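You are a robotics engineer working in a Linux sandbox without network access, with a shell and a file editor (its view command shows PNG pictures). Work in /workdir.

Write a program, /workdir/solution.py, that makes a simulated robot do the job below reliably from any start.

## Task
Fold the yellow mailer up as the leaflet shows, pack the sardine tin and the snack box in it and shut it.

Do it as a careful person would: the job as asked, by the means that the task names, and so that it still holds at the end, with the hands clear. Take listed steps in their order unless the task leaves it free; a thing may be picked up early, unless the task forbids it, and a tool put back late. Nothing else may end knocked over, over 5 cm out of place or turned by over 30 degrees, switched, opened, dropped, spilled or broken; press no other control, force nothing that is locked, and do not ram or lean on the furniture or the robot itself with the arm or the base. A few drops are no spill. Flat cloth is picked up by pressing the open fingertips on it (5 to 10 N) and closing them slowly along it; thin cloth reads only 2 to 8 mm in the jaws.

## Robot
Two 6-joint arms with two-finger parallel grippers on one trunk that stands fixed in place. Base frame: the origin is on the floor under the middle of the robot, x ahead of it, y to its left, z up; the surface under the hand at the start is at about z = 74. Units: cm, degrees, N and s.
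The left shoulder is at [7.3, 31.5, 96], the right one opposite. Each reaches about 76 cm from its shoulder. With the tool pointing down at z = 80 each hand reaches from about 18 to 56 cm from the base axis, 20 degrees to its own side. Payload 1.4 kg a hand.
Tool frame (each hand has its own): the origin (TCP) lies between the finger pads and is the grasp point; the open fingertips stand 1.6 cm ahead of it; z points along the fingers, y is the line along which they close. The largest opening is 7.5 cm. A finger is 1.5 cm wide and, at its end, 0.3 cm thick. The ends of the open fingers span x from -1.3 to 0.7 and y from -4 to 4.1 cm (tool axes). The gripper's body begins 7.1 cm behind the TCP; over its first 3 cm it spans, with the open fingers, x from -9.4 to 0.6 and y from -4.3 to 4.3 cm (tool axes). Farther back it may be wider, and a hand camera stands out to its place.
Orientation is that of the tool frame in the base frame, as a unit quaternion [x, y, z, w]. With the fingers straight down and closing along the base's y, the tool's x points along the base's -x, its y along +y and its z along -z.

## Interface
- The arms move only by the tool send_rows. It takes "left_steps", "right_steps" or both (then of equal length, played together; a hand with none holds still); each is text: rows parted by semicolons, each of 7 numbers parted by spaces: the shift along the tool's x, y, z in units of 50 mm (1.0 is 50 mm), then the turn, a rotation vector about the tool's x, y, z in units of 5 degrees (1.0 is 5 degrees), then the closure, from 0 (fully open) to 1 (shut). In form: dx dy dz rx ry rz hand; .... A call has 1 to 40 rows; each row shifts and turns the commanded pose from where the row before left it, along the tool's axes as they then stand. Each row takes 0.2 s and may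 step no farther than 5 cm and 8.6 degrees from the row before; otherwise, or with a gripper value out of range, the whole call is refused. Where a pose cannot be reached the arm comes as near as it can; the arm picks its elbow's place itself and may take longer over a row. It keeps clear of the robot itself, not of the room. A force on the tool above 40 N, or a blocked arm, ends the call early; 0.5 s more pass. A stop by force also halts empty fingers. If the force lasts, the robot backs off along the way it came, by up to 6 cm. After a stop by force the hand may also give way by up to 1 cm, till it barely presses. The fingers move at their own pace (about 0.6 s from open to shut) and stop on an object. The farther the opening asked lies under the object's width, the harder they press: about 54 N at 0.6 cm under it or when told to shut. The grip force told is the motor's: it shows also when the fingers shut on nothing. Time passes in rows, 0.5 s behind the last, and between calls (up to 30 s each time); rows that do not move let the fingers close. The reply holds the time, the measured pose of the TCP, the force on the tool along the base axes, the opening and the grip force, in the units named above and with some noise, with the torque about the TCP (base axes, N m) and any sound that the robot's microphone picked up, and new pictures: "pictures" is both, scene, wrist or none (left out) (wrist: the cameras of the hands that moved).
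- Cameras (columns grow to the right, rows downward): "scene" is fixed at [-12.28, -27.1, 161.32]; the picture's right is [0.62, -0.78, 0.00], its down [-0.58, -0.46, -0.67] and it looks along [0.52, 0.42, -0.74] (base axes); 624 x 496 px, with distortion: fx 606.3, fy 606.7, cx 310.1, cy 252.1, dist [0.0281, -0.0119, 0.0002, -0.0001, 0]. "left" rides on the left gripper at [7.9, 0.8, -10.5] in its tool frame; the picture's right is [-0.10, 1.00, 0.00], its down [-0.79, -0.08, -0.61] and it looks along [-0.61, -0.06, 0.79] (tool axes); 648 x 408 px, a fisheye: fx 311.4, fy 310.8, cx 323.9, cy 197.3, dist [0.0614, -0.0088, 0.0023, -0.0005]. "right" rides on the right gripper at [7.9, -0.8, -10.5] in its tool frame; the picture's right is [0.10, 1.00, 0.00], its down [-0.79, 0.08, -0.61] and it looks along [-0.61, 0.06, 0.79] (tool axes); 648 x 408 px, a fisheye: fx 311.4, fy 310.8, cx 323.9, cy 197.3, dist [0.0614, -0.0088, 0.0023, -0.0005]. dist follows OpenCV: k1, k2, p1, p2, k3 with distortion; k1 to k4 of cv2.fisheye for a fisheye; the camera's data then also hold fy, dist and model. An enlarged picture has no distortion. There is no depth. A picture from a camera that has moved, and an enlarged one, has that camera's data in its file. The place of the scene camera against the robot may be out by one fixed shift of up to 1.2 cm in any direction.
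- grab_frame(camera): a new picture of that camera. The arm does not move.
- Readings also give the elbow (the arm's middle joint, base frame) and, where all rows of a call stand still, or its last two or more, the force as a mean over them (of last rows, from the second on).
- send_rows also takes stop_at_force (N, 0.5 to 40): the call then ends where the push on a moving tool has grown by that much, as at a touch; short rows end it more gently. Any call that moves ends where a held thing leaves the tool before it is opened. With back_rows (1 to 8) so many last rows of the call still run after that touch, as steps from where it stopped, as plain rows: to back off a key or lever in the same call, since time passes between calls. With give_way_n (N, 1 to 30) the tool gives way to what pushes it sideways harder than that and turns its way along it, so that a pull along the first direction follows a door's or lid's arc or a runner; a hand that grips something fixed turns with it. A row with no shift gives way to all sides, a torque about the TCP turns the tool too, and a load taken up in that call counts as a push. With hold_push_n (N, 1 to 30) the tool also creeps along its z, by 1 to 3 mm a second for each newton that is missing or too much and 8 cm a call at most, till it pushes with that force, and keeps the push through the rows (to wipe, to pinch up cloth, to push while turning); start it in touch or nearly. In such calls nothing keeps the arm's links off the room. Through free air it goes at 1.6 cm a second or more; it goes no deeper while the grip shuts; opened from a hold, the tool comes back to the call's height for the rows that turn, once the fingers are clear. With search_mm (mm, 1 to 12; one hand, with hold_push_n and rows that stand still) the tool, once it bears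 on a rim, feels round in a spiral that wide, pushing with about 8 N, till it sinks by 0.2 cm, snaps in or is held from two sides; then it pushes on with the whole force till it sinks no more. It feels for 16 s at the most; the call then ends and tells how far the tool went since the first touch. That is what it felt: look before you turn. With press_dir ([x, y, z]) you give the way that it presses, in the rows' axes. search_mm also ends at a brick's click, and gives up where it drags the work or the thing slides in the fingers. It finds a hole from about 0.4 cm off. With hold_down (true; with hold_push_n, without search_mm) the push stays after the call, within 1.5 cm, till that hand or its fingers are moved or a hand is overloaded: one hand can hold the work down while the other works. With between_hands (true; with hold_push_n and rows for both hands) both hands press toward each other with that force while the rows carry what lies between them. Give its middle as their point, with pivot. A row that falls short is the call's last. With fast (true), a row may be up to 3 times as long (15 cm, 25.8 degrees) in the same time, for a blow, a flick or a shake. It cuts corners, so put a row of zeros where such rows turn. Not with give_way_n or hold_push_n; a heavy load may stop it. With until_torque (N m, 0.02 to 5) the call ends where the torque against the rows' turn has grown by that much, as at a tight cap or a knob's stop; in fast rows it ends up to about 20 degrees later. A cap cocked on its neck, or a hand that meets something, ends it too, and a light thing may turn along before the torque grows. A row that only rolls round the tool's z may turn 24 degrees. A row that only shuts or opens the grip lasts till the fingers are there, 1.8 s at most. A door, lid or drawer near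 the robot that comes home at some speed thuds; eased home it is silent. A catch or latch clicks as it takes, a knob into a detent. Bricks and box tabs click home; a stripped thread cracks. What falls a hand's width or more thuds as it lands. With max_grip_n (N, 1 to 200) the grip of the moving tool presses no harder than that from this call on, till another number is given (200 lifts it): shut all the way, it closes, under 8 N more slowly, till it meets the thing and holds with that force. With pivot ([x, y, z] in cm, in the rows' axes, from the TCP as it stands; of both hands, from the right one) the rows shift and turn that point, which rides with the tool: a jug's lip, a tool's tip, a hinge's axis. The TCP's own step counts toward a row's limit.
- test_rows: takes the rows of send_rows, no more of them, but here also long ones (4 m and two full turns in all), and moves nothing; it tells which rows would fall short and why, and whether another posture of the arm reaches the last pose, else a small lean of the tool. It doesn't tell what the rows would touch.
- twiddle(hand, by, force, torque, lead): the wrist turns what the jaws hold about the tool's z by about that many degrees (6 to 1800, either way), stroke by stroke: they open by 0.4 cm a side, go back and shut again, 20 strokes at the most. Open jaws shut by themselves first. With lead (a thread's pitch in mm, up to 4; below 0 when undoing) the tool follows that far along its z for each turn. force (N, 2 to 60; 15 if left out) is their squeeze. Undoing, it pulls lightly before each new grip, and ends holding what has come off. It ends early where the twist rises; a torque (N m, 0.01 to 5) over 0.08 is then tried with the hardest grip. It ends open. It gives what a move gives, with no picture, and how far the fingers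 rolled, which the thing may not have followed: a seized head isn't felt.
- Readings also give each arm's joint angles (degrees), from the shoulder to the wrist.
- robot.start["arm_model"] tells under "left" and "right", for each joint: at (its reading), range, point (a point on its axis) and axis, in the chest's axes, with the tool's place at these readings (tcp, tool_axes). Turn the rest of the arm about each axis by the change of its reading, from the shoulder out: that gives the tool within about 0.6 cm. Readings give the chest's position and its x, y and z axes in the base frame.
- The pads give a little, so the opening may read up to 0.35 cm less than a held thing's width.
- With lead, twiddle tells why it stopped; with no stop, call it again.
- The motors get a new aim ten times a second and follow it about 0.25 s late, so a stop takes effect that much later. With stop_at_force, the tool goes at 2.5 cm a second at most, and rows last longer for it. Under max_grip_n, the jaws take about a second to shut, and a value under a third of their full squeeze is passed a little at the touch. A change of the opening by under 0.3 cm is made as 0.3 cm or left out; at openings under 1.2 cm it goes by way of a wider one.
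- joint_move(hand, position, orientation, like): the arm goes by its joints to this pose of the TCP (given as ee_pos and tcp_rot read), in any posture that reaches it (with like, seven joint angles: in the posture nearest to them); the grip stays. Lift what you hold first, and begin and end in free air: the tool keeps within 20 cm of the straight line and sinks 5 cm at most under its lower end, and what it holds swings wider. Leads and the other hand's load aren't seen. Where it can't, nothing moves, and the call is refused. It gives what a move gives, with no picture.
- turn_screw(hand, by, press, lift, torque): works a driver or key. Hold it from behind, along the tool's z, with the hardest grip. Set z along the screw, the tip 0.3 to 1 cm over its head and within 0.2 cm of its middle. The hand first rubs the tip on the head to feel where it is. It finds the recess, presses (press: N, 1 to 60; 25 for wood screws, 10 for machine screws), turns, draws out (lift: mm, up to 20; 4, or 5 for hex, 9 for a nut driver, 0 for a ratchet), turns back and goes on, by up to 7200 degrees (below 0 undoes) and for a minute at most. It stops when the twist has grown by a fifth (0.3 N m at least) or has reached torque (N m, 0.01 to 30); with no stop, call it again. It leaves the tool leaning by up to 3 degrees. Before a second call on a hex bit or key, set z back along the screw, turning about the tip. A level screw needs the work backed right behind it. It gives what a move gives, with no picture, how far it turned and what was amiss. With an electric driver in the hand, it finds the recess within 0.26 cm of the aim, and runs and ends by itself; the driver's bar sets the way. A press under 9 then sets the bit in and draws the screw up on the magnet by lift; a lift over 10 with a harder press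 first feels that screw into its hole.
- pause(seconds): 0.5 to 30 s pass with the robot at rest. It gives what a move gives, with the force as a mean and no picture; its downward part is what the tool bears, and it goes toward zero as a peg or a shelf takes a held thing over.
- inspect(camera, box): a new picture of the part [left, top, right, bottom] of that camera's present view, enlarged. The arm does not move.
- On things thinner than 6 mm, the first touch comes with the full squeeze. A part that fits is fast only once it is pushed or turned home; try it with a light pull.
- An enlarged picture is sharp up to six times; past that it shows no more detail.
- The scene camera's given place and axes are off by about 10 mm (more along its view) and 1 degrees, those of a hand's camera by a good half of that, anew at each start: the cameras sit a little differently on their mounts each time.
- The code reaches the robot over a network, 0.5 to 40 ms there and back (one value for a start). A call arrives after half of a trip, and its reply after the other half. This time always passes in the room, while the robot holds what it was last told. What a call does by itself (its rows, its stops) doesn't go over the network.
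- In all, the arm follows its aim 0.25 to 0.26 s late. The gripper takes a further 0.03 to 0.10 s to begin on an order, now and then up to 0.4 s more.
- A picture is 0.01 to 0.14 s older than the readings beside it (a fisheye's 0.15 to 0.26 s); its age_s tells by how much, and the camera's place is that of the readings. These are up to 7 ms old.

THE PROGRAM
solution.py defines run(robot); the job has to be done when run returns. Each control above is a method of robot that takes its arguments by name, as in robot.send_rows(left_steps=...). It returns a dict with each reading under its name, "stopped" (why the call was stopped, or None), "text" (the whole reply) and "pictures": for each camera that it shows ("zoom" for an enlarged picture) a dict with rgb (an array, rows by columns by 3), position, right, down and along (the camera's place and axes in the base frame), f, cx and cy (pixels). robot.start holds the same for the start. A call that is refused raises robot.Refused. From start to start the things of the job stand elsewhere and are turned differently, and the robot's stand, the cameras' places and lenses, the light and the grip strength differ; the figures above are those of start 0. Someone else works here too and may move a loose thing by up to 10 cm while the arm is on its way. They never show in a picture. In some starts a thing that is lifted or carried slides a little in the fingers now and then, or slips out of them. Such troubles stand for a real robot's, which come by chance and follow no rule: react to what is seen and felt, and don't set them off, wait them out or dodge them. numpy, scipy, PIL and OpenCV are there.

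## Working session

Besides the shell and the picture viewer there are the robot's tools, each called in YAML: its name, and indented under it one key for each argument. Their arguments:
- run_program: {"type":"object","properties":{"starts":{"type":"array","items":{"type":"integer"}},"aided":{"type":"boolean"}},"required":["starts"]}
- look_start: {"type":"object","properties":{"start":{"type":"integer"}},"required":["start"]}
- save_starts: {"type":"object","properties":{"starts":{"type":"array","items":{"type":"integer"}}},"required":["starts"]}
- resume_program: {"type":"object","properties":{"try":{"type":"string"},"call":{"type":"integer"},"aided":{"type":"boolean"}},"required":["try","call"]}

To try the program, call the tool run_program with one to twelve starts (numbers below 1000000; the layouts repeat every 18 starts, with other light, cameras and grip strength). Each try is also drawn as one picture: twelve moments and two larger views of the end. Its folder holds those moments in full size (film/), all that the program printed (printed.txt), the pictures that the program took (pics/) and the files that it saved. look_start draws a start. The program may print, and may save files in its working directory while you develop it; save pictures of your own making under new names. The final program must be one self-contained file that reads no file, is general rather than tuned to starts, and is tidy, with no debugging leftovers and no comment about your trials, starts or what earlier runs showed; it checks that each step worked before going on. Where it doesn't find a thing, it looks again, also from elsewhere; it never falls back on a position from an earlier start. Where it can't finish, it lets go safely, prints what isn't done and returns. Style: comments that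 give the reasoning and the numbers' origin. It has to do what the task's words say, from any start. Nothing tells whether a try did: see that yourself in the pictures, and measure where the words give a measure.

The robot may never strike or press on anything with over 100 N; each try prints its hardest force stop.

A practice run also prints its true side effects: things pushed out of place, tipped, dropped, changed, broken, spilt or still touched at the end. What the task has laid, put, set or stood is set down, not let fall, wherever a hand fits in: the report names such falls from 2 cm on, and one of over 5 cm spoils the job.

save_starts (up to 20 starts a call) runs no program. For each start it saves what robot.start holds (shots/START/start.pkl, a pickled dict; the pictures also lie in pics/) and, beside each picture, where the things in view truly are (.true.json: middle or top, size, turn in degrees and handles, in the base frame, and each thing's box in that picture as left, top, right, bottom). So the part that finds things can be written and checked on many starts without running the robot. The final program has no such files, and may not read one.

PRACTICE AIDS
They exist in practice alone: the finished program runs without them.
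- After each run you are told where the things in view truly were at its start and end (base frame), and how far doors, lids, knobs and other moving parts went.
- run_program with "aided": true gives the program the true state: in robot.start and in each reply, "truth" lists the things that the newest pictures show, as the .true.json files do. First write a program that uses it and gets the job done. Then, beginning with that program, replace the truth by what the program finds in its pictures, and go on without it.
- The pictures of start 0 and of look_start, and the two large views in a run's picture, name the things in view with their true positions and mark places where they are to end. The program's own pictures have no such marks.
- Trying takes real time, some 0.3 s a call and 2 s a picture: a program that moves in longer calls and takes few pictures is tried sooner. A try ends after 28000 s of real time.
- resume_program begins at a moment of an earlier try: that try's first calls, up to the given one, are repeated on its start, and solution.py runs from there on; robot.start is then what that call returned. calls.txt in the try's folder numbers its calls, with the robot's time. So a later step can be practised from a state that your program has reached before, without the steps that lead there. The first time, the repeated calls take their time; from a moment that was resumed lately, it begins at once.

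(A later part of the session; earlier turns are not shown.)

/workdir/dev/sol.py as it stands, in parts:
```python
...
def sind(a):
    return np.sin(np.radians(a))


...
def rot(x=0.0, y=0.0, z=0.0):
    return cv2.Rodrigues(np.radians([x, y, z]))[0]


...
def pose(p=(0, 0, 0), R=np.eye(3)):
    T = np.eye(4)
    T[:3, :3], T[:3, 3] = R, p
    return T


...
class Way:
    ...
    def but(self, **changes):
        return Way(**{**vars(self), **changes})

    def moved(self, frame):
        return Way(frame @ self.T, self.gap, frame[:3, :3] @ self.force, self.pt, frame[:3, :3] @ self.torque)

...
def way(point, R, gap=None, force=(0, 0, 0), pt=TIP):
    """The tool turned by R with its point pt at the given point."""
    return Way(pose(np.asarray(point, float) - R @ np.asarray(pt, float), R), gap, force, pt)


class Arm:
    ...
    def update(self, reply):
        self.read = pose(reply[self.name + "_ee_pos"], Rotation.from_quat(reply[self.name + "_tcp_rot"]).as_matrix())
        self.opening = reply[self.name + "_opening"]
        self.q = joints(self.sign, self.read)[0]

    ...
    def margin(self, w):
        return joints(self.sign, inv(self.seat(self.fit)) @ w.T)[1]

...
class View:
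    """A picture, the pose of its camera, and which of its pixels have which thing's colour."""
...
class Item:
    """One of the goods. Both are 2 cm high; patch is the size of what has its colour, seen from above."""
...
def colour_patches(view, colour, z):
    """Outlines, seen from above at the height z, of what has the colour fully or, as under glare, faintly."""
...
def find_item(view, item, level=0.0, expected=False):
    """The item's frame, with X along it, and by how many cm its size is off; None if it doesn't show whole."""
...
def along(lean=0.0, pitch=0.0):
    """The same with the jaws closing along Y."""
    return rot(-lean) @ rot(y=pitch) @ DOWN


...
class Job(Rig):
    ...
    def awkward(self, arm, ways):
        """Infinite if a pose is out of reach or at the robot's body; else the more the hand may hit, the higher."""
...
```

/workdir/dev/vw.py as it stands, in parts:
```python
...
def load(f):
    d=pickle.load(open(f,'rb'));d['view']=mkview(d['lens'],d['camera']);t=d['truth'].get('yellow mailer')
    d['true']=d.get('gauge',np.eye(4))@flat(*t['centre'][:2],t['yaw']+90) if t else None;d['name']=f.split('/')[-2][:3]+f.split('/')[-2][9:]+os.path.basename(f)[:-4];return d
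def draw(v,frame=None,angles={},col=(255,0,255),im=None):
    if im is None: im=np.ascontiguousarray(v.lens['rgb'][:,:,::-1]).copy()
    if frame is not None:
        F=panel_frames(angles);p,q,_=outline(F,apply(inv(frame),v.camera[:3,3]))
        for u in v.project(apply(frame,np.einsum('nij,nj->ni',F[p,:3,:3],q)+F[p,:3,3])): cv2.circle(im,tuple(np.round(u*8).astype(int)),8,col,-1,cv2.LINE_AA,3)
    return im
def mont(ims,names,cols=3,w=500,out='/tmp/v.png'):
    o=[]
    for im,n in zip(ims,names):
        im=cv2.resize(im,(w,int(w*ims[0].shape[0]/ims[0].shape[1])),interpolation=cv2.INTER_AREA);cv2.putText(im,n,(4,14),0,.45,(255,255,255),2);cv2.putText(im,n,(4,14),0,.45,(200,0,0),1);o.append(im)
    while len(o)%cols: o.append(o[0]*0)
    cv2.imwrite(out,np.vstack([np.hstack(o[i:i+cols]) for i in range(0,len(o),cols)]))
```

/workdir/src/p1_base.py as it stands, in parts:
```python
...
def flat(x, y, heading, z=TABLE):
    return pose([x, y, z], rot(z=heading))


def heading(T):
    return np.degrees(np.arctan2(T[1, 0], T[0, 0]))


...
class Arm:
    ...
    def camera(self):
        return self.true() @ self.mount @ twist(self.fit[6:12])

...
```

```bash
cd /workdir; dev/lg 84 35 | awk '/SAVED 16/{f=1} f' | grep -v STRAY | head -32 | cut -c1-200; echo; dev/lg 84 41 | awk '/SAVED 16/{f=1} f' | grep -v STRAY | grep -B6 -A6 TROUBLE | cut -c1-200
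```

```text
SAVED 16 629
#630 locate:1018 t920 L(-6.0,7.9,20.1) o7.5 | BW90 FW90 lW93 rW76 T42 dM(0.2,0.0,-1)
  MEASURE err(0.00,-0.04,1.2) prior(-0.2,-0.0,1) lid 1>5.0/0.8 tuck 41>41.0/42.3 66 0.53 
#633 tuck_in:1426 t927 L(4.8,-3.2,23.2)F(-3,3,-2) o7.5 | BW90 FW90 rW76 T42 dM(-0.1,0.0,-1)
#634 tuck_in:1427 t928 L(3.4,-3.1,21.5)F(6,-4,2) o7.5 | BW90 FW90 L2 rW76 T42 dM(-0.1,0.0,-1)
#635 tuck_in:1427 t928 L(3.4,-3.1,21.6) o7.5 | BW90 FW90 L2 rW76 T42 dM(-0.1,0.0,-1)
#636 tuck_in:1427 t929 L(3.4,-3.0,21.6) o7.5 | BW90 FW90 L2 rW76 T42 dM(-0.1,0.0,-1)
#637 push:1422 t930 L(0.8,-3.0,20.9)e(0.5,0.0,0.8)F(7,-4,3) o7.5 R(6.8,-1.3,3.0) o0.0 | BW91 FW90 L8 rW76 T48 dM(-0.1,0.0,-1)
#638 push:1422 t931 L(0.6,-3.0,20.7)e(0.3,0.0,0.6) o7.5 R(6.9,-1.3,3.0) o0.0 | BW91 FW90 L9 rW76 T49 dM(-0.1,0.0,-1)
#639 push:1422 t932 L(-1.9,-3.0,18.8) o7.5 R(6.7,-1.3,3.0) o0.0 | BW91 FW90 L18 rW76 T62 dM(-0.1,0.0,-1)
#640 push:1422 t933 L(-2.7,-3.0,17.7)e(0.9,0.0,0.5)F(-3,5,1) o7.48 R(6.8,-1.3,3.0) o0.0 | BW91 FW90 L21 rW76 T70 dM(-0.1,0.0,-1)
#641 push:1422 t934 L(-3.0,-3.0,17.6)e(0.6,0.0,0.4) o7.48 R(6.7,-1.3,3.1) o0.0 | BW91 FW90 lW93 L21 rW76 T73 dM(-0.1,0.0,-1)t2
#642 push:1422 t935 L(-3.8,-3.2,15.6)e(0.6,-0.2,0.1) o7.48 R(6.6,-1.4,3.1) o0.0 | BW91 FW90 lW93 L22 rI87 rW76 rP93 T90 dM(-0.2,-0.1,-1)
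#643 push:1422 t936 L(-4.6,-3.1,15.2)e(-0.1,-0.1,-0.3) o7.5 R(6.6,-1.3,3.1) o0.0 | BW91 FW90 lW93 L16 rI87 rW76 rP93 T46 dM(-0.2,-0.1,-1)
#644 push:1422 t937 L(-4.3,-2.8,13.5)e(0.4,0.2,-0.5) o7.2 R(6.1,-1.2,3.2)e(-0.7,0.1,0.1) o0.0 | BW91 FW90 lW93 L16 rI87 rW76 rP93 T45 dM(-0.8,-0.1,-2)
#645 push:1422 t938 L(-4.7,-2.7,13.5)e(0.0,0.3,-0.5) o7.2 R(6.2,-1.2,3.3)e(-0.6,0.1,0.2) o0.0 | BW91 FW90 lW93 L14 rI87 rW76 rP93 T45 dM(-1.3,0.1,-1)
#646 push:1422 t939 L(-4.1,-2.9,12.8)e(0.4,0.1,0.1) o6.8 R(6.2,-1.2,3.2)e(-0.6,0.1,0.1) o0.0 | BW91 FW90 lW93 L14 rI87 rW76 rP93 T45 dM(-1.4,0.1,-1)
#647 push:1422 t940 L(-4.1,-3.0,12.7)e(0.4,0.0,-0.0)F(-4,4,1) o6.83 R(6.5,-1.3,3.2) o0.0 | BW91 FW90 lW93 L14 rI87 rW76 rP93 T45 dM(-1.4,0.1,-1)
#648 push:1422 t941 L(-3.6,-3.0,12.3)e(0.5,0.0,0.4) o6.41 R(6.3,-1.3,3.1)e(-0.5,0.0,0.0) o0.0 | BW91 FW90 lW93 L14 rI87 rW76 rP93 T50 dM(-1.5,0.1,-2)
#649 push:1422 t942 L(-3.5,-3.1,12.2)e(0.5,-0.1,0.4) o6.44 R(6.5,-1.2,3.2) o0.0 | BW91 FW90 lW93 L14 rI87 rW76 rP93 T51 dM(-1.5,0.1,-2)
#650 push:1422 t942 L(-3.5,-3.2,12.1)e(0.5,-0.2,0.2)F(-5,3,1) o6.44 R(6.6,-1.3,3.0) o0.0 | BW91 FW90 lW93 L14 rI87 rW76 rP93 T52 dM(-1.5,0.1,-2)
#651 push:1422 t944 L(-0.0,-3.8,13.8) o5.04 R(7.7,-1.5,2.9) o0.0 | BW91 FW90 lW93 L7 rI87 rW76 rP93 T53 dM(-2.6,0.0,-3) sar[37.2, -2.5, 75.3],-100 sna[37.3, -1.6, 77.3],80 stopped in row 3 (
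TROUBLE shut the lid | stopped in row 3 (left hand): the held thing left the tool; the commanded pose is now the measured one ['shut:1377', 'tuck_in:1434']
#652 withdraw:1648 t947 L(-1.6,1.3,28.0)e(-0.4,-0.1,-0.5)F(-7,4,-4) o5.04 | BW91 lW93 L9 rI87 rW76 rP93 T46 dM(-2.8,0.1,-3)
#654 withdraw:1648 t952 R(7.2,-12.8,11.0) o0.0 | BW91 FW90 lW93 L9 rI87 rW76 rP93 T46 dM(-2.8,0.1,-3)
#656 locate:1018 t957 L(-6.6,7.8,20.1)e(-0.7,-0.2,-0.2)F(-4,2,-2) o7.45 | BW91 FW90 lW93 L9 rI87 rW76 rP93 T46 dM(-2.8,0.1,-3)
  MEASURE err(-0.33,-0.03,0.2) prior(2.8,0.1,3) lid 50>12.5/8.6 tuck 60>60.0/45.5 66 0.52 
#660 place_backstop:1331 t963 R(-2.0,-27.1,14.2) o2.97 | BW91 FW90 lW93 L9 rI87 rW76 rP93 T46 dM(0.3,0.0,-0)
#661 place_backstop:1332 t967 R(9.8,-1.2,3.9) o0.0 | BW91 FW90 lW93 L9 rI87 rW76 rP93 dM(0.3,0.0,-0)
#662 place_backstop:1333 t968 R(7.1,-1.2,3.1)F(4,1,-4) o0.0 | BW91 FW90 lW93 L9 rI87 rW76 rP93 dM(0.2,0.0,-0)
#663 place_backstop:1333 t969 R(7.0,-1.2,3.1) o0.0 | BW91 FW90 lW93 L8 rI87 rW76 rP93 dM(0.2,0.0,-0)
#664 locate:1018 t971 L(-6.6,8.1,20.1)e(-0.9,-0.2,-0.2) o7.45 | BW91 FW90 lW93 L8 rI87 rW76 rP93 T46 dM(0.2,0.0,-0)

#639 push:1422 t926 L(-4.7,-2.8,12.7)F(-4,1,4) o6.83 R(7.0,-1.3,3.1) o0.0 | BW91 FW90 lW94 L41 rW95 T93 dM(0.2,0.0,-1)
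#640 push:1422 t927 L(-3.6,-2.8,12.0)e(0.5,0.2,0.1) o6.44 R(7.0,-1.4,3.1) o0.0 | BW91 FW90 lW94 L40 rW95 T112 dM(0.2,-0.1,-1)
#641 push:1422 t928 L(-3.5,-2.8,11.9)e(0.5,0.2,0.0) o6.44 R(7.0,-1.4,3.0) o0.0 | BW91 FW90 lW94 L41 rW95 T114 dM(0.2,-0.1,-1)
#642 push:1422 t928 L(-3.6,-2.8,11.8)e(0.5,0.2,-0.1) o6.44 R(7.0,-1.4,3.1) o0.0 | BW91 FW90 lW94 L41 rW95 T114 dM(0.2,-0.1,-1)
#643 push:1422 t930 L(-3.5,-3.1,12.4)e(0.6,-0.1,0.7)F(-5,3,3) o5.21 R(7.1,-1.6,3.0) o0.0 | BW91 FW90 lW94 L37 rW95 T109 dM(0.3,-0.1,-1)
#644 push:1422 t931 L(-1.0,-3.8,12.8) o4.82 R(7.1,-1.5,3.0) o0.0 | BW91 FW90 lW94 L37 rW95 T112 dM(0.2,-0.2,-1) stopped in row 1 (left hand): the held thing left the tool; the commanded pose
TROUBLE shut the lid | stopped in row 1 (left hand): the held thing left the tool; the commanded pose is now the measured one ['shut:1377', 'tuck_in:1434']
#645 withdraw:1648 t934 L(-2.2,1.4,27.3)F(-6,4,-5) o4.76 | BW91 FW90 L22 rW95 T64 dM(-0.1,0.1,-1)
#647 withdraw:1648 t939 R(6.9,-12.9,10.9) o0.0 | BW91 FW90 lW94 L22 rW95 T64 dM(-0.1,0.1,-1)
#649 locate:1018 t943 L(-5.8,8.1,20.0) o7.25 | BW91 FW90 lW94 L22 rW95 T64 dM(-0.1,0.1,-1)
  MEASURE err(-0.21,0.13,-0.8) prior(0.1,-0.1,1) lid 50>25.3/21.8 tuck 60>63.2/64.5 130 0.58 
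#653 place_backstop:1331 t949 R(-2.0,-27.0,14.1) o3.02 | BW91 FW90 L22 rW95 T64 dM(0.2,-0.1,1)
#654 place_backstop:1332 t953 R(9.9,-1.0,3.6)F(-6,-1,4) o0.0 | BW91 lW94 L22 rW95 dM(0.2,-0.1,1)
```

```bash
cd /workdir; dev/lg 84 35 | awk '/SAVED 11/{f=1} /SAVED 14/{f=0} f' | grep -v 'STRAY\|carry' | cut -c1-170 | awk 'NR>3' | head -64
```

```text
#465 let_go:1108 t694 R(-5.9,-12.2,11.3) o2.8 | BW89 FW90 rW6 dM(-0.4,0.1,-0)
#467 locate:1018 t698 L(-5.1,8.4,20.1) o7.5 | BW89 FW90 rW6 dM(-0.4,0.1,-0)
  MEASURE err(-0.19,-0.01,-0.2) prior(0.4,-0.1,0) lid 0>0.8/0.1 87 0.58 
#471 pick:1511 t704 L(-12.6,49.8,10.6) o7.5 | rW6 dM(0.2,0.0,0)
#474 pick:1511 t706 L(-10.8,49.7,5.7) o7.5 | rW6 dM(0.2,0.0,0)
#480 look_out:960 t711 L(-0.1,58.9,25.1)e(-0.3,-0.0,0.1)F(-5,-4,-4) o7.5 | rW6 dM(0.2,0.0,0)
#484 pick:1511 t715 L(-11.5,53.1,11.5)e(-0.4,-0.2,-0.0)F(-5,-3,1) o7.5 | FW90 rW6 dM(0.2,0.0,0)
#487 pick:1511 t717 L(-11.3,49.8,11.6) o7.5 | rW6 dM(0.2,0.0,0)
#490 pick:1511 t719 L(-9.6,49.7,6.2) o7.5 | rW6 dM(0.2,0.0,0)
#493 pick:1520 t721 L(-8.8,49.8,4.1) o7.5 | rW6 dM(0.2,0.0,0)
#494 pick:1520 t721 L(-8.5,49.8,4.1) o7.5 | rW6 dM(0.2,0.0,0)
#495 pick:1521 t722 L(-8.7,49.7,0.5) o7.5 | rW6 dM(0.2,0.0,0)
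#497 jaws t725 L(-8.7,49.7,0.4) o5.57 | rW6 dM(0.2,0.0,0)
#498 deliver:1539 t732 L(-0.2,-0.1,8.4)e(-0.2,-0.1,-0.6)F(-3,5,-1) o5.57 | BW89 FW90 rW6 dM(0.2,0.0,0) sar[38.2, -4.4, 83.1],-92
#499 deliver:1540 t733 L(-0.1,-0.1,8.4)e(-0.1,-0.1,-0.6) o5.57 | BW89 FW90 rW6 dM(0.2,0.0,0)
#500 deliver:1540 t734 L(-0.1,0.0,8.5)e(-0.1,0.0,-0.5) o5.57 | BW89 FW90 dM(0.2,0.0,0)
#501 deliver:1540 t735 L(-0.1,0.1,8.7) o5.57 | BW89 FW90 dM(0.2,0.0,0)
#502 deliver:1541 t736 L(0.1,0.0,2.0) o5.57 | BW89 FW90 rW6 dM(0.2,0.0,0) sar[38.5, -4.3, 76.7],-91
#503 deliver:1541 t737 L(0.0,-0.1,1.8) o5.57 | BW89 FW90 rW6 dM(0.2,0.0,0)
#504 deliver:1542 t738 L(-0.2,0.2,0.8)e(-0.2,0.2,0.2) o5.57 | BW89 FW90 rW6 dM(0.2,0.0,0) sar[38.2, -4.0, 75.5],-91
#505 jaws t739 L(0.1,-0.1,0.6) o6.27 | BW89 FW90 rW5 dM(0.1,0.0,0)
#506 release:1530 t740 L(0.1,-0.1,9.1)e(0.1,-0.1,0.5)F(6,-7,-1) o6.27 | BW89 FW90 dM(0.1,0.0,0)
#507 pack:1591 t743 L(-2.1,27.0,14.0) o2.97 | BW89 FW90 rW5 dM(0.1,0.0,0)
#508 locate:1018 t744 L(-5.2,8.4,20.2) o7.45 | BW89 FW90 rW5 dM(0.1,0.0,0)
  MEASURE err(-0.11,0.01,-0.5) prior(-0.1,-0.0,-0) lid 1>-0.3/-1.4 82 0.57 
TROUBLE pack the sardine tin | the sardine tin is not in the mailer ['pack:1594']
#512 locate:1018 t751 L(-5.2,8.4,20.2)F(-4,3,-1) o7.45 | BW89 FW90 rW5 dM(0.1,-0.0,1)
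  MEASURE err(-0.24,0.05,-0.4) prior(-0.1,0.0,-1) lid -0>-0.7/-1.4 89 0.56 
SHOWN 22
SAVED 12 514
#515 locate:1018 t753 L(-5.0,8.4,20.2) o7.45 | BW89 FW90 rW5 dM(0.2,-0.0,0)
  MEASURE err(-0.24,-0.03,-0.4) prior(-0.2,0.0,-0) lid -1>-0.6/-1.4 83 0.58 
#519 pick:1511 t759 L(-12.7,60.9,10.7) o7.45 | rW5 dM(0.2,0.0,0)
#522 pick:1511 t761 L(-10.3,60.7,5.7) o7.45 | rW5 dM(0.2,0.0,0)
#525 pick:1520 t763 L(-8.1,60.7,4.1) o7.45 | rW5 dM(0.2,0.0,0)
#526 pick:1520 t764 L(-8.1,60.7,4.1) o7.45 | rW5 dM(0.2,0.0,0)
#527 pick:1521 t765 L(-7.3,60.5,0.9) o7.45 | rW5 dM(0.2,0.0,0)
#528 pick:1521 t765 L(-7.3,60.5,0.8) o7.45 | rW5 dM(0.2,0.0,0)
#530 jaws t769 L(-7.3,60.6,0.7) o5.01 | rW5 dM(0.2,0.0,0)
#531 deliver:1539 t776 L(0.1,0.2,8.4)e(0.1,0.2,-0.6)F(-4,3,-1) o5.01 | BW89 FW90 dM(0.2,0.0,0) sna[38.3, -3.2, 82.9],88
#532 deliver:1540 t777 L(0.1,0.2,8.5)e(0.1,0.2,-0.5) o5.01 | BW89 FW90 dM(0.2,0.0,0)
#533 deliver:1540 t778 L(0.0,0.1,8.5)e(0.0,0.1,-0.5) o5.01 | BW89 FW90 dM(0.2,0.0,0)
#534 deliver:1540 t779 L(-0.1,0.1,8.8) o5.01 | BW89 FW90 dM(0.2,0.0,0)
#535 deliver:1541 t780 L(0.1,-0.1,4.2)e(0.1,-0.1,0.5) o5.01 | BW89 FW90 rW5 dM(0.2,0.0,0) sna[38.4, -3.3, 78.5],89
#536 deliver:1541 t781 L(-0.1,-0.0,3.7) o5.01 | BW89 FW90 rW5 dM(0.2,0.0,0)
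#537 deliver:1542 t782 L(-0.2,0.1,3.0)e(-0.2,0.1,0.4) o5.01 | BW89 FW90 rW5 dM(0.2,0.0,0) sna[38.2, -3.1, 77.5],89
#538 jaws t783 L(-0.2,0.2,3.0)e(-0.2,0.2,0.4) o5.91 | BW89 FW90 rW5 dM(0.2,0.0,0)
#539 release:1530 t785 L(0.1,-0.2,10.7) o5.91 | BW89 FW90 rW5 dM(0.2,0.0,0)
#540 pack:1591 t787 L(-2.1,27.1,13.9) o3.02 | FW90 rW5 dM(0.2,0.0,0)
#541 locate:1018 t788 L(-5.3,8.3,20.1)F(-4,4,-2) o7.48 | BW89 FW90 rW5 dM(0.2,0.0,0)
  MEASURE err(0.09,-0.05,0.2) prior(-0.2,-0.0,-0) lid -1>0.4/-1.5 75 0.51 
SHOWN 42
SAVED 13 543
#544 locate:1018 t791 L(-5.1,8.4,20.1) o7.48 | BW89 FW90 rW5 dM(-0.1,0.1,-0)
  MEASURE err(0.10,0.14,-0.0) prior(0.1,-0.1,0) 79 0.54 
#547 take_hold:1094 t795 L(-6.1,4.3,8.3) o2.97 | BW89 FW90 dM(-0.1,-0.1,0)
#548 take_hold:1095 t796 L(-6.2,4.3,2.3) o2.97 | BW89 FW90 dM(-0.1,-0.1,0)
#549 take_hold:1095 t796 L(-6.2,4.3,2.3) o2.97 | BW89 FW90 dM(-0.1,-0.1,0)
#550 take_hold:1095 t797 L(-6.3,4.3,2.3) o2.97 | BW89 FW90 dM(-0.1,-0.1,0)
#552 jaws t799 L(-6.2,4.3,2.4) o0.22 | BW89 FW90 dM(-0.1,-0.1,0)
#558 locate:1018 t806 R(-5.3,-8.3,20.4)F(-4,-4,-2) o7.48 | BW89 FW90 rW5 dM(-0.1,-0.2,1)
  MEASURE err(-0.28,-0.06,-0.5) prior(0.1,0.2,-1) lid 0>-0.6/-1.4 86 0.61 
#561 fold_wing:1310 t810 R(2.0,-22.1,12.2)F(-5,4,0) o4.98 | BW89 FW90 rW5 dM(0.4,0.1,1)
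#562 fold_wing:1312 t812 R(8.1,-17.4,11.6)F(-8,3,1) o4.98 | BW89 FW90 rW5 dM(0.4,-0.0,1)
```

```bash
cd /workdir; dev/lg 84 35 562 592| grep -v 'STRAY\|carry' | cut -c1-150 | head -16;  dev/lg 84 34 | awk '/SAVED 13/{f=1} /SAVED 14/{f=0} f' | grep 'wing\|jaws' | cut -c1-150 | tail -9; ls runs/084_start35/pics | grep -E '^(509|510|511|57[0-9])' ; cat dev/vw.py | head -40
```

```text
#562 fold_wing:1312 t812 R(8.1,-17.4,11.6)F(-8,3,1) o4.98 | BW89 FW90 rW5 dM(0.4,-0.0,1)
#563 fold_wing:1312 t813 R(8.3,-17.2,11.6)F(-7,4,1) o4.98 | BW89 FW90 rW5 dM(0.4,-0.0,1)
#564 fold_wing:1313 t816 R(5.0,-6.1,12.1)e(1.1,-0.0,0.4) o4.17 | BW88 FW91 L-4 rW139 dM(0.6,0.4,2)
#565 fold_wing:1314 t817 R(6.1,-5.5,11.7) o3.16 | BW89 FW91 L-2 rW143 dM(0.7,0.3,2)
#567 jaws t820 R(6.3,-5.4,11.6) o1.57 | BW90 FW91 rW161 dM(0.7,0.3,2)
#569 fold_wing:1317 t828 R(2.2,-22.0,12.0) o4.98 | BW90 FW90 rW76 dM(0.7,0.2,1)
#570 fold_wing:1320 t829 R(-1.9,-27.0,14.1) o3.0 | BW90 FW90 rW76 dM(0.5,0.1,-0)
#571 locate:1018 t831 R(-5.4,-8.2,20.3) o7.5 | BW90 FW90 rW76 dM(0.5,0.1,-0)
  MEASURE err(-0.15,-0.11,0.3) prior(-0.5,-0.1,0) right wing 93>93.5/76.3 100 0.62 
SAVED 14 573
#574 let_go:1104 t833 L(-5.9,4.6,2.4) o0.2 | BW90 FW90 rW76 dM(0.1,0.1,-0)
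#575 let_go:1104 t834 L(-5.9,4.6,2.4) o0.2 | BW90 FW90 rW76 dM(0.1,0.1,-0)
#576 let_go:1104 t834 L(-6.0,4.6,2.4) o0.2 | BW90 FW90 rW76 dM(0.0,0.1,-0)
#577 jaws t835 L(-5.7,4.3,2.8)e(0.3,-0.2,0.2) o2.8 | BW90 FW90 rW76 dM(0.0,0.0,-1)
#578 let_go:1108 t836 L(-5.5,11.6,12.4)e(0.7,-0.6,1.0) o2.8 | FW90 rW76 dM(0.0,0.0,-1)
#579 hold_for:1126 t838 L(-2.0,27.0,14.0) o3.11 | FW90 rW76 dM(0.0,0.0,-1)
#586 fold_wing:1312 t840 R(8.1,-17.0,11.7)F(-8,3,1) o5.02 | BW89 FW90 rW6 dM(0.2,0.0,0)
#587 fold_wing:1312 t841 R(8.2,-17.1,11.7) o5.02 | BW89 FW90 rW6 dM(0.2,0.0,0)
#588 fold_wing:1312 t842 R(8.2,-17.2,11.5) o5.02 | BW89 FW90 rW6 dM(0.2,0.0,0)
#589 fold_wing:1313 t845 R(5.3,-6.4,11.7)e(1.3,-0.4,-0.1) o4.22 | FW90 L-4 rW136 dM(0.6,0.4,1)
#590 fold_wing:1314 t846 R(6.4,-5.6,11.2)e(0.1,-0.4,-0.4)F(-6,-1,2) o3.23 | FW90 L-3 rW141 dM(0.6,0.4,1)
#592 jaws t849 R(6.5,-5.5,11.2)e(0.2,-0.3,-0.4) o1.56 | FW90 rW160 dM(0.6,0.4,1)
#594 fold_wing:1317 t857 R(2.3,-22.0,12.1) o5.02 | BW90 FW90 rW94 dM(0.6,0.4,1)
#595 fold_wing:1320 t859 R(-2.1,-26.9,14.2)F(5,-2,0) o3.0 | BW90 FW90 dM(0.4,0.1,0)
  MEASURE err(-0.14,-0.10,0.3) prior(-0.4,-0.1,-0) right wing 93>93.6/93.7 133 0.71 
572_left.json
572_left.png
575_left.json
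575_left.png
import sys,glob,pickle,os;sys.path.insert(0,'/workdir/dev')
from sol import *
np.set_printoptions(suppress=True,precision=2,linewidth=220)
def mkview(l,c):
    v=View(l);v.camera=c;return v
def load(f):
    d=pickle.load(open(f,'rb'));d['view']=mkview(d['lens'],d['camera']);t=d['truth'].get('yellow mailer')
    d['true']=d.get('gauge',np.eye(4))@flat(*t['centre'][:2],t['yaw']+90) if t else None;d['name']=f.split('/')[-2][:3]+f.split('/')[-2][9:]+os.path.basename(f)[:-4];return d
def draw(v,frame=None,angles={},col=(255,0,255),im=None):
    if im is None: im=np.ascontiguousarray(v.lens['rgb'][:,:,::-1]).copy()
    if frame is not None:
        F=panel_frames(angles);p,q,_=outline(F,apply(inv(frame),v.camera[:3,3]))
        for u in v.project(apply(frame,np.einsum('nij,nj->ni',F[p,:3,:3],q)+F[p,:3,3])): cv2.circle(im,tuple(np.round(u*8).astype(int)),8,col,-1,cv2.LINE_AA,3)
    return im
def mont(ims,names,cols=3,w=500,out='/tmp/v.png'):
    o=[]
    for im,n in zip(ims,names):
        im=cv2.resize(im,(w,int(w*ims[0].shape[0]/ims[0].shape[1])),interpolation=cv2.INTER_AREA);cv2.putText(im,n,(4,14),0,.45,(255,255,255),2);cv2.putText(im,n,(4,14),0,.45,(200,0,0),1);o.append(im)
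    while len(o)%cols: o.append(o[0]*0)
    cv2.imwrite(out,np.vstack([np.hstack(o[i:i+cols]) for i in range(0,len(o),cols)]))
```

```bash
cd /workdir; ls runs/084_start35/v5[0-9]*pkl | xargs -n1 basename | tr '\n' ' '; cat > /tmp/a.py <<'E'
from vw import *
ims=[];N=[]
for n in ('509_l','513_l','572_r'):
    d=load(f'/workdir/runs/084_start35/v{n}.pkl');ims.append(draw(d['view']));N.append(n)
d=load(glob.glob('/workdir/runs/084_start32/v09*_r.pkl')[0]);ims.append(draw(d['view']));N.append(d['name'])
mont(ims,N,2,600)
E
dev/py /tmp/a.py; dev/lg 84 32 | awk '/SAVED 2/{f=1} f' | grep -v STRAY | head -24 | cut -c1-150
```

```text
v510_l.pkl v514_l.pkl v517_l.pkl v521_l.pkl v524_l.pkl v543_l.pkl v546_l.pkl v560_r.pkl v573_r.pkl v582_r.pkl v594_l.pkl SAVED 2 63
#65 pick:1511 t83 R(10.1,-16.1,9.0)e(-0.4,-0.0,0.1)F(-6,2,-0) o7.51 |  dM(0.0,0.0,0)
#71 look_out:960 t89 R(-3.4,-12.7,24.8)F(-4,2,-3) o7.51 |  dM(0.0,0.0,0)
#75 pick:1511 t93 R(10.4,-16.1,9.0)F(-5,2,-0) o7.51 |  dM(0.0,0.0,0)
#81 look_out:960 t99 R(-3.4,-12.7,24.8) o7.51 |  dM(0.0,0.0,0)
#85 pick:1511 t103 R(10.6,-16.1,8.8)F(-6,3,1) o7.51 |  dM(0.0,0.0,0)
#91 look_out:960 t109 R(-3.4,-12.7,24.9) o7.51 |  dM(0.0,0.0,0)
#95 pick:1511 t112 R(10.4,-16.0,9.3)e(-0.2,0.1,0.4)F(-5,2,0) o7.51 |  dM(0.0,0.0,0)
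#101 look_out:960 t118 R(-3.4,-12.6,24.8)F(-6,2,-3) o7.51 |  dM(0.0,0.0,0)
#105 pick:1511 t122 R(10.4,-16.1,8.8) o7.51 |  dM(0.0,0.0,0)
#111 look_out:960 t128 R(-3.2,-12.9,24.7)e(0.1,-0.2,-0.3) o7.51 |  dM(0.0,0.0,0)
#115 pick:1511 t132 R(10.6,-16.0,8.9) o7.51 |  dM(0.0,0.0,0)
#121 look_out:960 t138 R(-3.1,-12.8,25.1) o7.51 |  dM(0.0,0.0,0)
#125 pick:1511 t141 R(10.7,-16.5,8.7)e(0.1,-0.4,-0.2)F(-6,4,-0) o7.51 |  dM(0.0,0.0,0)
#131 look_out:960 t148 R(-3.2,-12.7,24.8) o7.51 |  dM(0.0,0.0,0)
#135 pick:1511 t151 R(10.7,-16.3,8.6)e(0.1,-0.3,-0.3) o7.51 |  dM(0.0,0.0,0)
#141 look_out:960 t157 R(-3.2,-12.8,24.9)F(-5,1,-3) o7.51 |  dM(0.0,0.0,0)
TROUBLE lay the snack box aside | the snack box can't be got hold of ['park:1568', 'deliver:1536']
#146 pick:1511 t162 R(10.4,-16.3,8.8)F(-7,3,1) o7.51 |  dM(0.0,0.0,0)
#152 look_out:960 t168 R(-3.3,-12.9,24.9) o7.51 |  dM(0.0,0.0,0)
#156 pick:1511 t172 R(11.2,-16.2,8.8)e(0.6,-0.1,-0.0)F(7,-4,-2) o7.51 |  dM(0.0,0.0,0)
#162 look_out:960 t178 R(-3.3,-12.8,25.0) o7.51 |  dM(0.0,0.0,0)
#166 pick:1511 t182 R(10.6,-16.2,9.2)e(0.1,-0.2,0.4)F(-6,2,-1) o7.51 |  dM(0.0,0.0,0)
#172 look_out:960 t188 R(-3.3,-12.7,24.8)F(-5,2,-2) o7.51 |  dM(0.0,0.0,0)Traceback (most recent call last):
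  File "/tmp/a.py", line 4, in <module>
    d=load(f'/workdir/runs/084_start35/v{n}.pkl');ims.append(draw(d['view']));N.append(n)
  File "/workdir/dev/vw.py", line 7, in load
    d=pickle.load(open(f,'rb'));d['view']=mkview(d['lens'],d['camera']);t=d['truth'].get('yellow mailer')
                  ~~~~^^^^^^^^
FileNotFoundError: [Errno 2] No such file or directory: '/workdir/runs/084_start35/v509_l.pkl'
```

View /tmp/v.png

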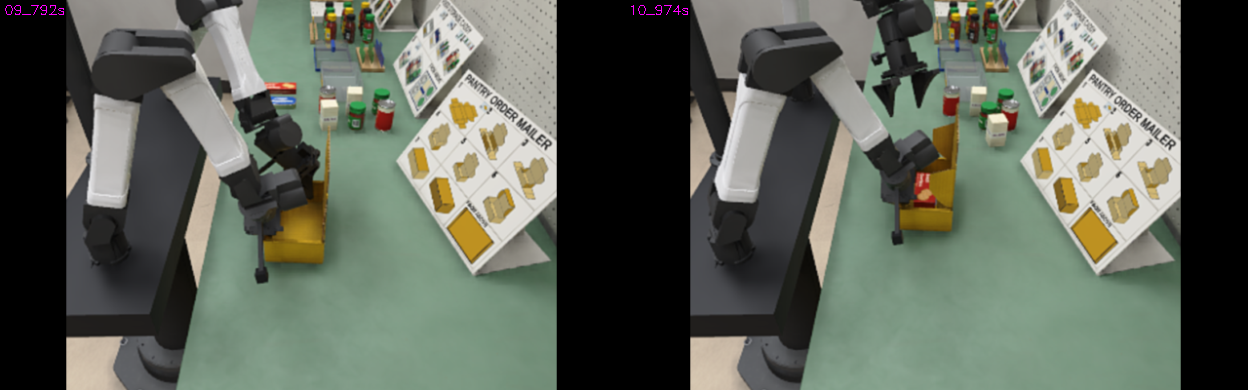

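```bash
cd /workdir; cat > /tmp/a.py <<'E'
from vw import *
ims=[];N=[]
for n in ('35/v510_l','35/v573_r','32/v067_r','32/v073_r'):
    d=load(f'/workdir/runs/084_start{n}.pkl');ims.append(draw(d['view']));N.append(n)
mont(ims,N,2,600)
E
ls runs/084_start32/v0[67]* | xargs -n1 basename | tr '\n' ' '; dev/py /tmp/a.py
```

```text
v067_r.pkl v070_r.pkl v073_r.pkl v077_r.pkl 
```

View /tmp/v.png

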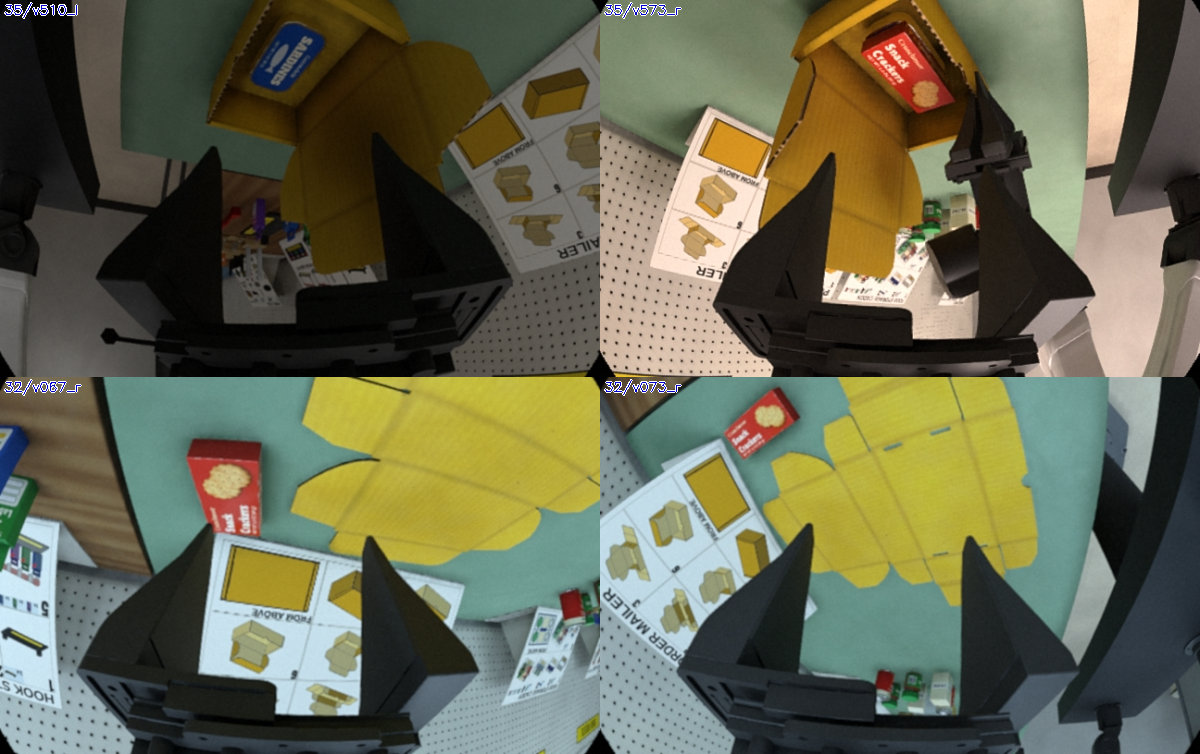

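```bash
cd /workdir; cat > /tmp/a.py <<'E'
from vw import *
it=Item("snack box", "red", (11.5, 5.2), 5.2, 9, True)
R=pickle.load(open('/workdir/runs/084_start32/room.pkl','rb'));print([(i.frame[:2,3],heading(i.frame)) for i in R[2]])
for n in ('067','070','073','077'):
    d=load(f'/workdir/runs/084_start32/v{n}_r.pkl');v=d['view'];it.frame=flat(64.4,-41.6,14)
    print(n,d['tag'],v.camera[:3,3],[(f[0][:2,3],round(heading(f[0])),round(f[1],2)) for f in (find_item(v,it),find_item(v,it,expected=True)) if f],[np.round(np.hstack(cv2.minAreaRect(s)),1) for s in colour_patches(v,'red',76)])
print(d['truth']['snack box'])
for k,t in d['truth'].items():
    if 'leaf' in k or 'card' in k: print(t)
im=np.dstack([R[4]*200]*3).astype(np.uint8)
for i in R[2]: cv2.circle(im,(int(i.frame[1,3]+75),int(i.frame[0,3]+10)),2,(0,0,255),-1)
R2=pickle.load(open('/workdir/runs/084_start39/room.pkl','rb'));im2=np.dstack([R2[4]*200]*3).astype(np.uint8)
for x,y in ((45.2,43.2),(45.2,52),(32,47)): cv2.circle(im2,(int(y+75),int(x+10)),3,(0,0,255),1)
mont([im[::-1,::-1],im2[::-1,::-1]],['32','39'],2,500)
E
dev/py /tmp/a.py; dev/lg 84 39 | awk '/SAVED 1 /{f=1} /SAVED 3 /{f=0} f' | grep -v STRAY | grep 'deliver\|jaws' | cut -c1-150
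```

```text
[(array([32.42, 19.52]), np.float64(83.82982635498047)), (array([ 62.05, -37.29]), np.float64(14.281088829040527))]
067 pick [ 41.89 -42.76  89.26] [(array([ 63.18, -42.27]), 13, 0.11)] [array([ 62.1, -42.4,  13.2,   5.1,  12.5]), array([ 62.2, -42.4,  13.4,   5.2,  12.7])]
070 pick [ 23.48 -42.   105.02] [] [array([49.6, 45.4, 19.2,  1.8, 73.2]), array([49.7, 45.7, 20.6,  2.2, 73.1])]
073 look_out [ 35.29 -45.89 109.15] [(array([ 63.31, -42.24]), 13, np.float64(0.67)), (array([ 63.31, -42.24]), 13, 0.08)] [array([68.7, 34.9, 16.9,  5.4, 66.8]), array([ 62.7, -42.4,  12.5,   5.2,  13.4]), array([68.6, 35. , 17.8,  5.8, 65.2]), array([ 62.7, -42.4,  12.6,   5.4,  13. ])]
077 pick [ 42.23 -42.87  89.24] [(array([ 63.15, -42.32]), 13, 0.1)] [array([ 62.1, -42.5,  13.2,   5.2,  12.2]), array([ 62.2, -42.4,  13.4,   5.2,  12.6])]
{'name': 'snack box', 'centre': [64.4, -41.6, 75.0], 'size': [11.5, 5.2, 2.0], 'yaw': -166.0, 'tilt': 0, 'foot_top_z': [74.0, 76.0]}
#60 jaws t72 L(34.9,19.1,0.4)e(-0.1,0.1,-0.3) o5.56 |  dM(0.0,-0.0,-0)
#61 deliver:1539 t78 L(14.6,48.1,4.5) o5.56 |  dM(0.0,-0.0,-0) sar[33.9, 45.7, 78.6],-3
#62 deliver:1540 t78 L(14.7,48.1,4.5) o5.56 |  dM(0.0,-0.0,-0)
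#63 deliver:1540 t79 L(14.8,48.1,4.4) o5.56 |  dM(0.0,-0.0,-0)
#64 deliver:1540 t80 L(14.8,48.2,4.4) o5.56 |  dM(0.0,-0.0,-0)
#65 deliver:1541 t81 L(14.6,48.1,1.4) o5.56 |  dM(0.0,-0.0,-0) sar[33.9, 45.8, 75.6],-2
#66 deliver:1541 t82 L(14.5,48.2,1.2) o5.56 |  dM(0.0,-0.0,-0)
#67 deliver:1541 t83 L(14.7,48.2,1.3) o5.56 |  dM(0.0,-0.0,-0)
#68 deliver:1542 t84 L(14.6,48.3,0.8)e(-0.2,0.1,0.5)F(-2,-0,5) o5.56 |  dM(0.0,-0.0,-0)
#69 jaws t85 L(14.5,48.3,0.4)e(-0.3,0.1,0.1) o6.26 |  dM(0.0,-0.0,-0)
#84 jaws t100 R(13.4,-26.3,0.8) o5.02 |  dM(0.0,-0.0,-0)
#85 deliver:1539 t103 R(9.8,-1.2,4.4) o5.02 |  dM(0.0,-0.0,-0) sna[38.5, -3.3, 78.6],-2
#86 deliver:1540 t103 R(9.7,-1.2,4.4) o5.02 |  dM(0.0,-0.0,-0)
#87 deliver:1540 t104 R(9.7,-1.1,4.5) o5.02 |  dM(0.0,-0.0,-0)
#88 deliver:1541 t105 R(9.6,-1.1,1.4) o5.02 |  dM(0.0,-0.0,-0) sna[38.4, -3.3, 75.6],-2
#89 deliver:1541 t106 R(9.7,-1.2,1.4) o5.02 |  dM(0.0,-0.0,-0)
#90 deliver:1541 t106 R(9.9,-1.0,1.4) o5.02 |  dM(0.0,-0.0,-0)
#91 deliver:1542 t108 R(9.8,-1.0,1.1)e(-0.1,0.0,0.7)F(-2,-0,6) o5.02 |  dM(0.0,-0.0,-0)
#92 jaws t109 R(9.6,-1.2,0.5) o5.91 |  dM(0.0,-0.0,-0)
#104 jaws t123 L(10.3,-1.2,0.7) o5.02 |  dM(-0.1,-0.1,-0)
#105 deliver:1539 t129 L(17.4,58.7,4.3) o5.02 |  dM(-0.1,-0.1,-0) sna[33.9, 56.7, 78.4],-3
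#106 deliver:1540 t130 L(17.4,58.7,4.4) o5.02 |  dM(-0.1,-0.1,-0)
#107 deliver:1540 t131 L(17.3,58.8,4.4)F(-4,-4,-1) o5.02 |  dM(-0.1,-0.1,-0)
#108 deliver:1540 t132 L(17.5,58.8,4.5) o5.02 |  dM(-0.1,-0.1,-0)
#109 deliver:1541 t133 L(17.3,58.8,1.4) o5.02 |  dM(-0.1,-0.1,-0) sna[33.9, 56.7, 75.4],-2
#110 deliver:1541 t133 L(17.5,58.9,1.3) o5.02 |  dM(-0.1,-0.1,-0)
#111 deliver:1542 t135 L(17.4,58.9,0.9)e(-0.1,0.0,0.6)F(-6,-3,8) o5.02 |  dM(-0.1,-0.1,-0)
#112 jaws t136 L(17.2,58.7,0.4) o5.91 |  dM(-0.1,-0.1,-0)
```

View /tmp/v.png

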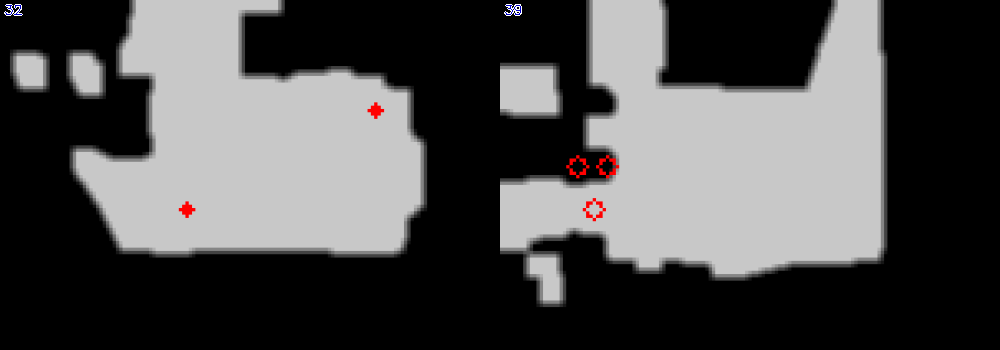

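```bash
cd /workdir; cat > /tmp/a.py <<'E'
from vw import *
import sol
for run,st in (('084_start39',11),('084_start48',11),('084_start34',11),('084_start41',11)):
    j=Job.__new__(Job);vars(j).update(pickle.load(open(f'/workdir/runs/{run}/{st}.state','rb')))
    for item in j.items:
        print(run,item.frame[:2,3],round(heading(item.frame)),end=' ')
        def grasp(turn, lean, back):
            w = way([0, 0, 0.55 + 0.6 * sind(lean)], rot(z=turn) @ along(0, -lean), 7.5).moved(item.frame)
            return w.but(T=w.T @ pose([np.interp(back, [3.5, 5.5, 11], [0, 1.5, 3]), 0, -back]))
        for turn in (0,180):
            for lean in (0,15,30,42):
                W=[grasp(turn,lean,b) for b in (0,11)];c=j.awkward(j.left,W);m=min(j.left.margin(w) for w in W)
                if m>0: print(f'| {lean}: {c-10/m:.2f} m{m:.0f}',end=' ')
        print()
    print((j.free[10+22:10+48,75+47]*9).astype(int))
E
dev/py /tmp/a.py
```

```text
084_start39 [31. 47.] -180 | 0: 1.06 m36 | 15: 2.48 m42 | 30: inf m27 | 42: inf m18 
084_start39 [31. 58.] 180 | 0: 1.00 m30 | 15: 2.01 m45 | 30: inf m50 | 42: inf m44 
[0 0 3 6 9 9 9 9 9 9 9 9 9 9 9 9 9 9 6 3 0 0 0 0 0 0]
084_start48 [30. 47.] -180 | 0: 0.11 m36 | 15: 0.00 m42 | 30: inf m28 | 42: inf m20 
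084_start48 [30. 58.] -180 | 0: 0.17 m30 | 15: 0.00 m44 | 30: inf m51 | 42: inf m42 
[9 9 9 9 9 9 9 9 9 9 9 9 9 9 9 9 9 9 9 9 6 3 0 0 0 0]
084_start34 [32. 47.] -180 | 0: 0.00 m35 | 15: 0.00 m45 | 30: inf m29 | 42: inf m19 
084_start34 [31. 58.] -180 | 0: 0.00 m30 | 15: 2.00 m45 | 30: inf m51 | 42: inf m44 
[9 9 9 9 9 9 9 9 9 9 9 9 9 9 9 9 9 9 9 9 9 6 3 0 0 1]
084_start41 [33. 47.] 180 | 0: 0.00 m35 | 15: 1.67 m46 | 30: 4.00 m30 | 42: inf m19 
084_start41 [33. 58.] 180 | 0: 0.00 m28 | 15: 0.95 m44 | 30: 3.97 m52 | 42: inf m44 
[6 9 9 9 9 9 9 9 9 9 9 9 9 9 9 9 9 9 9 9 9 9 9 9 6 3]
```

```bash
cd /workdir; cat > /tmp/a.py <<'E'
from vw import *
for run in sorted(glob.glob('/workdir/runs/0[78][3458]_start*')):
    o=''
    for a in 'lr':
        F=sorted(glob.glob(run+f'/v*_{a}.pkl'))[::3]
        if len(F)<5: continue
        P=[];Y=[];Bl=[]
        for f in F:
            v=View(pickle.load(open(f,'rb'))['lens']);val=v.rgb.max(2);P.append(np.percentile(val,95))
            if v.yellow.sum()>3000:Y.append(np.median(val[v.yellow]))
        o+=f' {a} p95 {min(P):.0f}..{np.median(P):.0f}..{max(P):.0f} yel {min(Y):.0f}..{max(Y):.0f} |'
    if o: print(run[14:],o)
E
dev/py /tmp/a.py
```

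```text
073_start0  l p95 182..191..208 yel 107..198 | r p95 185..209..223 yel 102..212 |
073_start1  l p95 208..229..251 yel 194..227 | r p95 187..213..229 yel 170..220 |
073_start2  l p95 157..186..225 yel 106..181 | r p95 207..219..237 yel 121..225 |
073_start5  l p95 190..201..234 yel 165..202 | r p95 190..232..254 yel 185..246 |
073_start6  l p95 180..215..236 yel 98..213 | r p95 219..227..247 yel 129..224 |
073_start7  l p95 188..209..233 yel 111..201 | r p95 209..220..227 yel 124..218 |
074_start1  l p95 199..217..231 yel 183..217 |
075_start19  l p95 171..206..223 yel 107..202 | r p95 200..208..232 yel 119..223 |
075_start23  l p95 192..216..232 yel 114..230 | r p95 214..233..250 yel 140..232 |
078_start21  l p95 216..218..239 yel 168..223 | r p95 201..221..243 yel 128..237 |
078_start26  l p95 197..214..245 yel 102..204 | r p95 175..200..219 yel 118..207 |
078_start27  l p95 211..226..250 yel 87..231 | r p95 199..222..229 yel 109..223 |
078_start28  l p95 183..213..234 yel 102..209 | r p95 155..175..198 yel 100..180 |
078_start30  l p95 191..209..230 yel 125..210 | r p95 222..242..254 yel 140..233 |
078_start31  l p95 205..232..245 yel 111..243 | r p95 194..208..223 yel 131..206 |
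084_start32  r p95 214..233..254 yel 170..210 |
084_start34  l p95 204..229..245 yel 101..232 | r p95 227..243..255 yel 149..251 |
084_start35  l p95 96..111..122 yel 58..114 | r p95 217..250..255 yel 162..254 |
084_start39  l p95 211..241..254 yel 131..243 | r p95 212..228..244 yel 152..234 |
084_start41  l p95 169..217..227 yel 96..215 | r p95 202..221..240 yel 131..222 |
084_start48  l p95 164..205..222 yel 88..199 | r p95 227..239..250 yel 147..244 |
```

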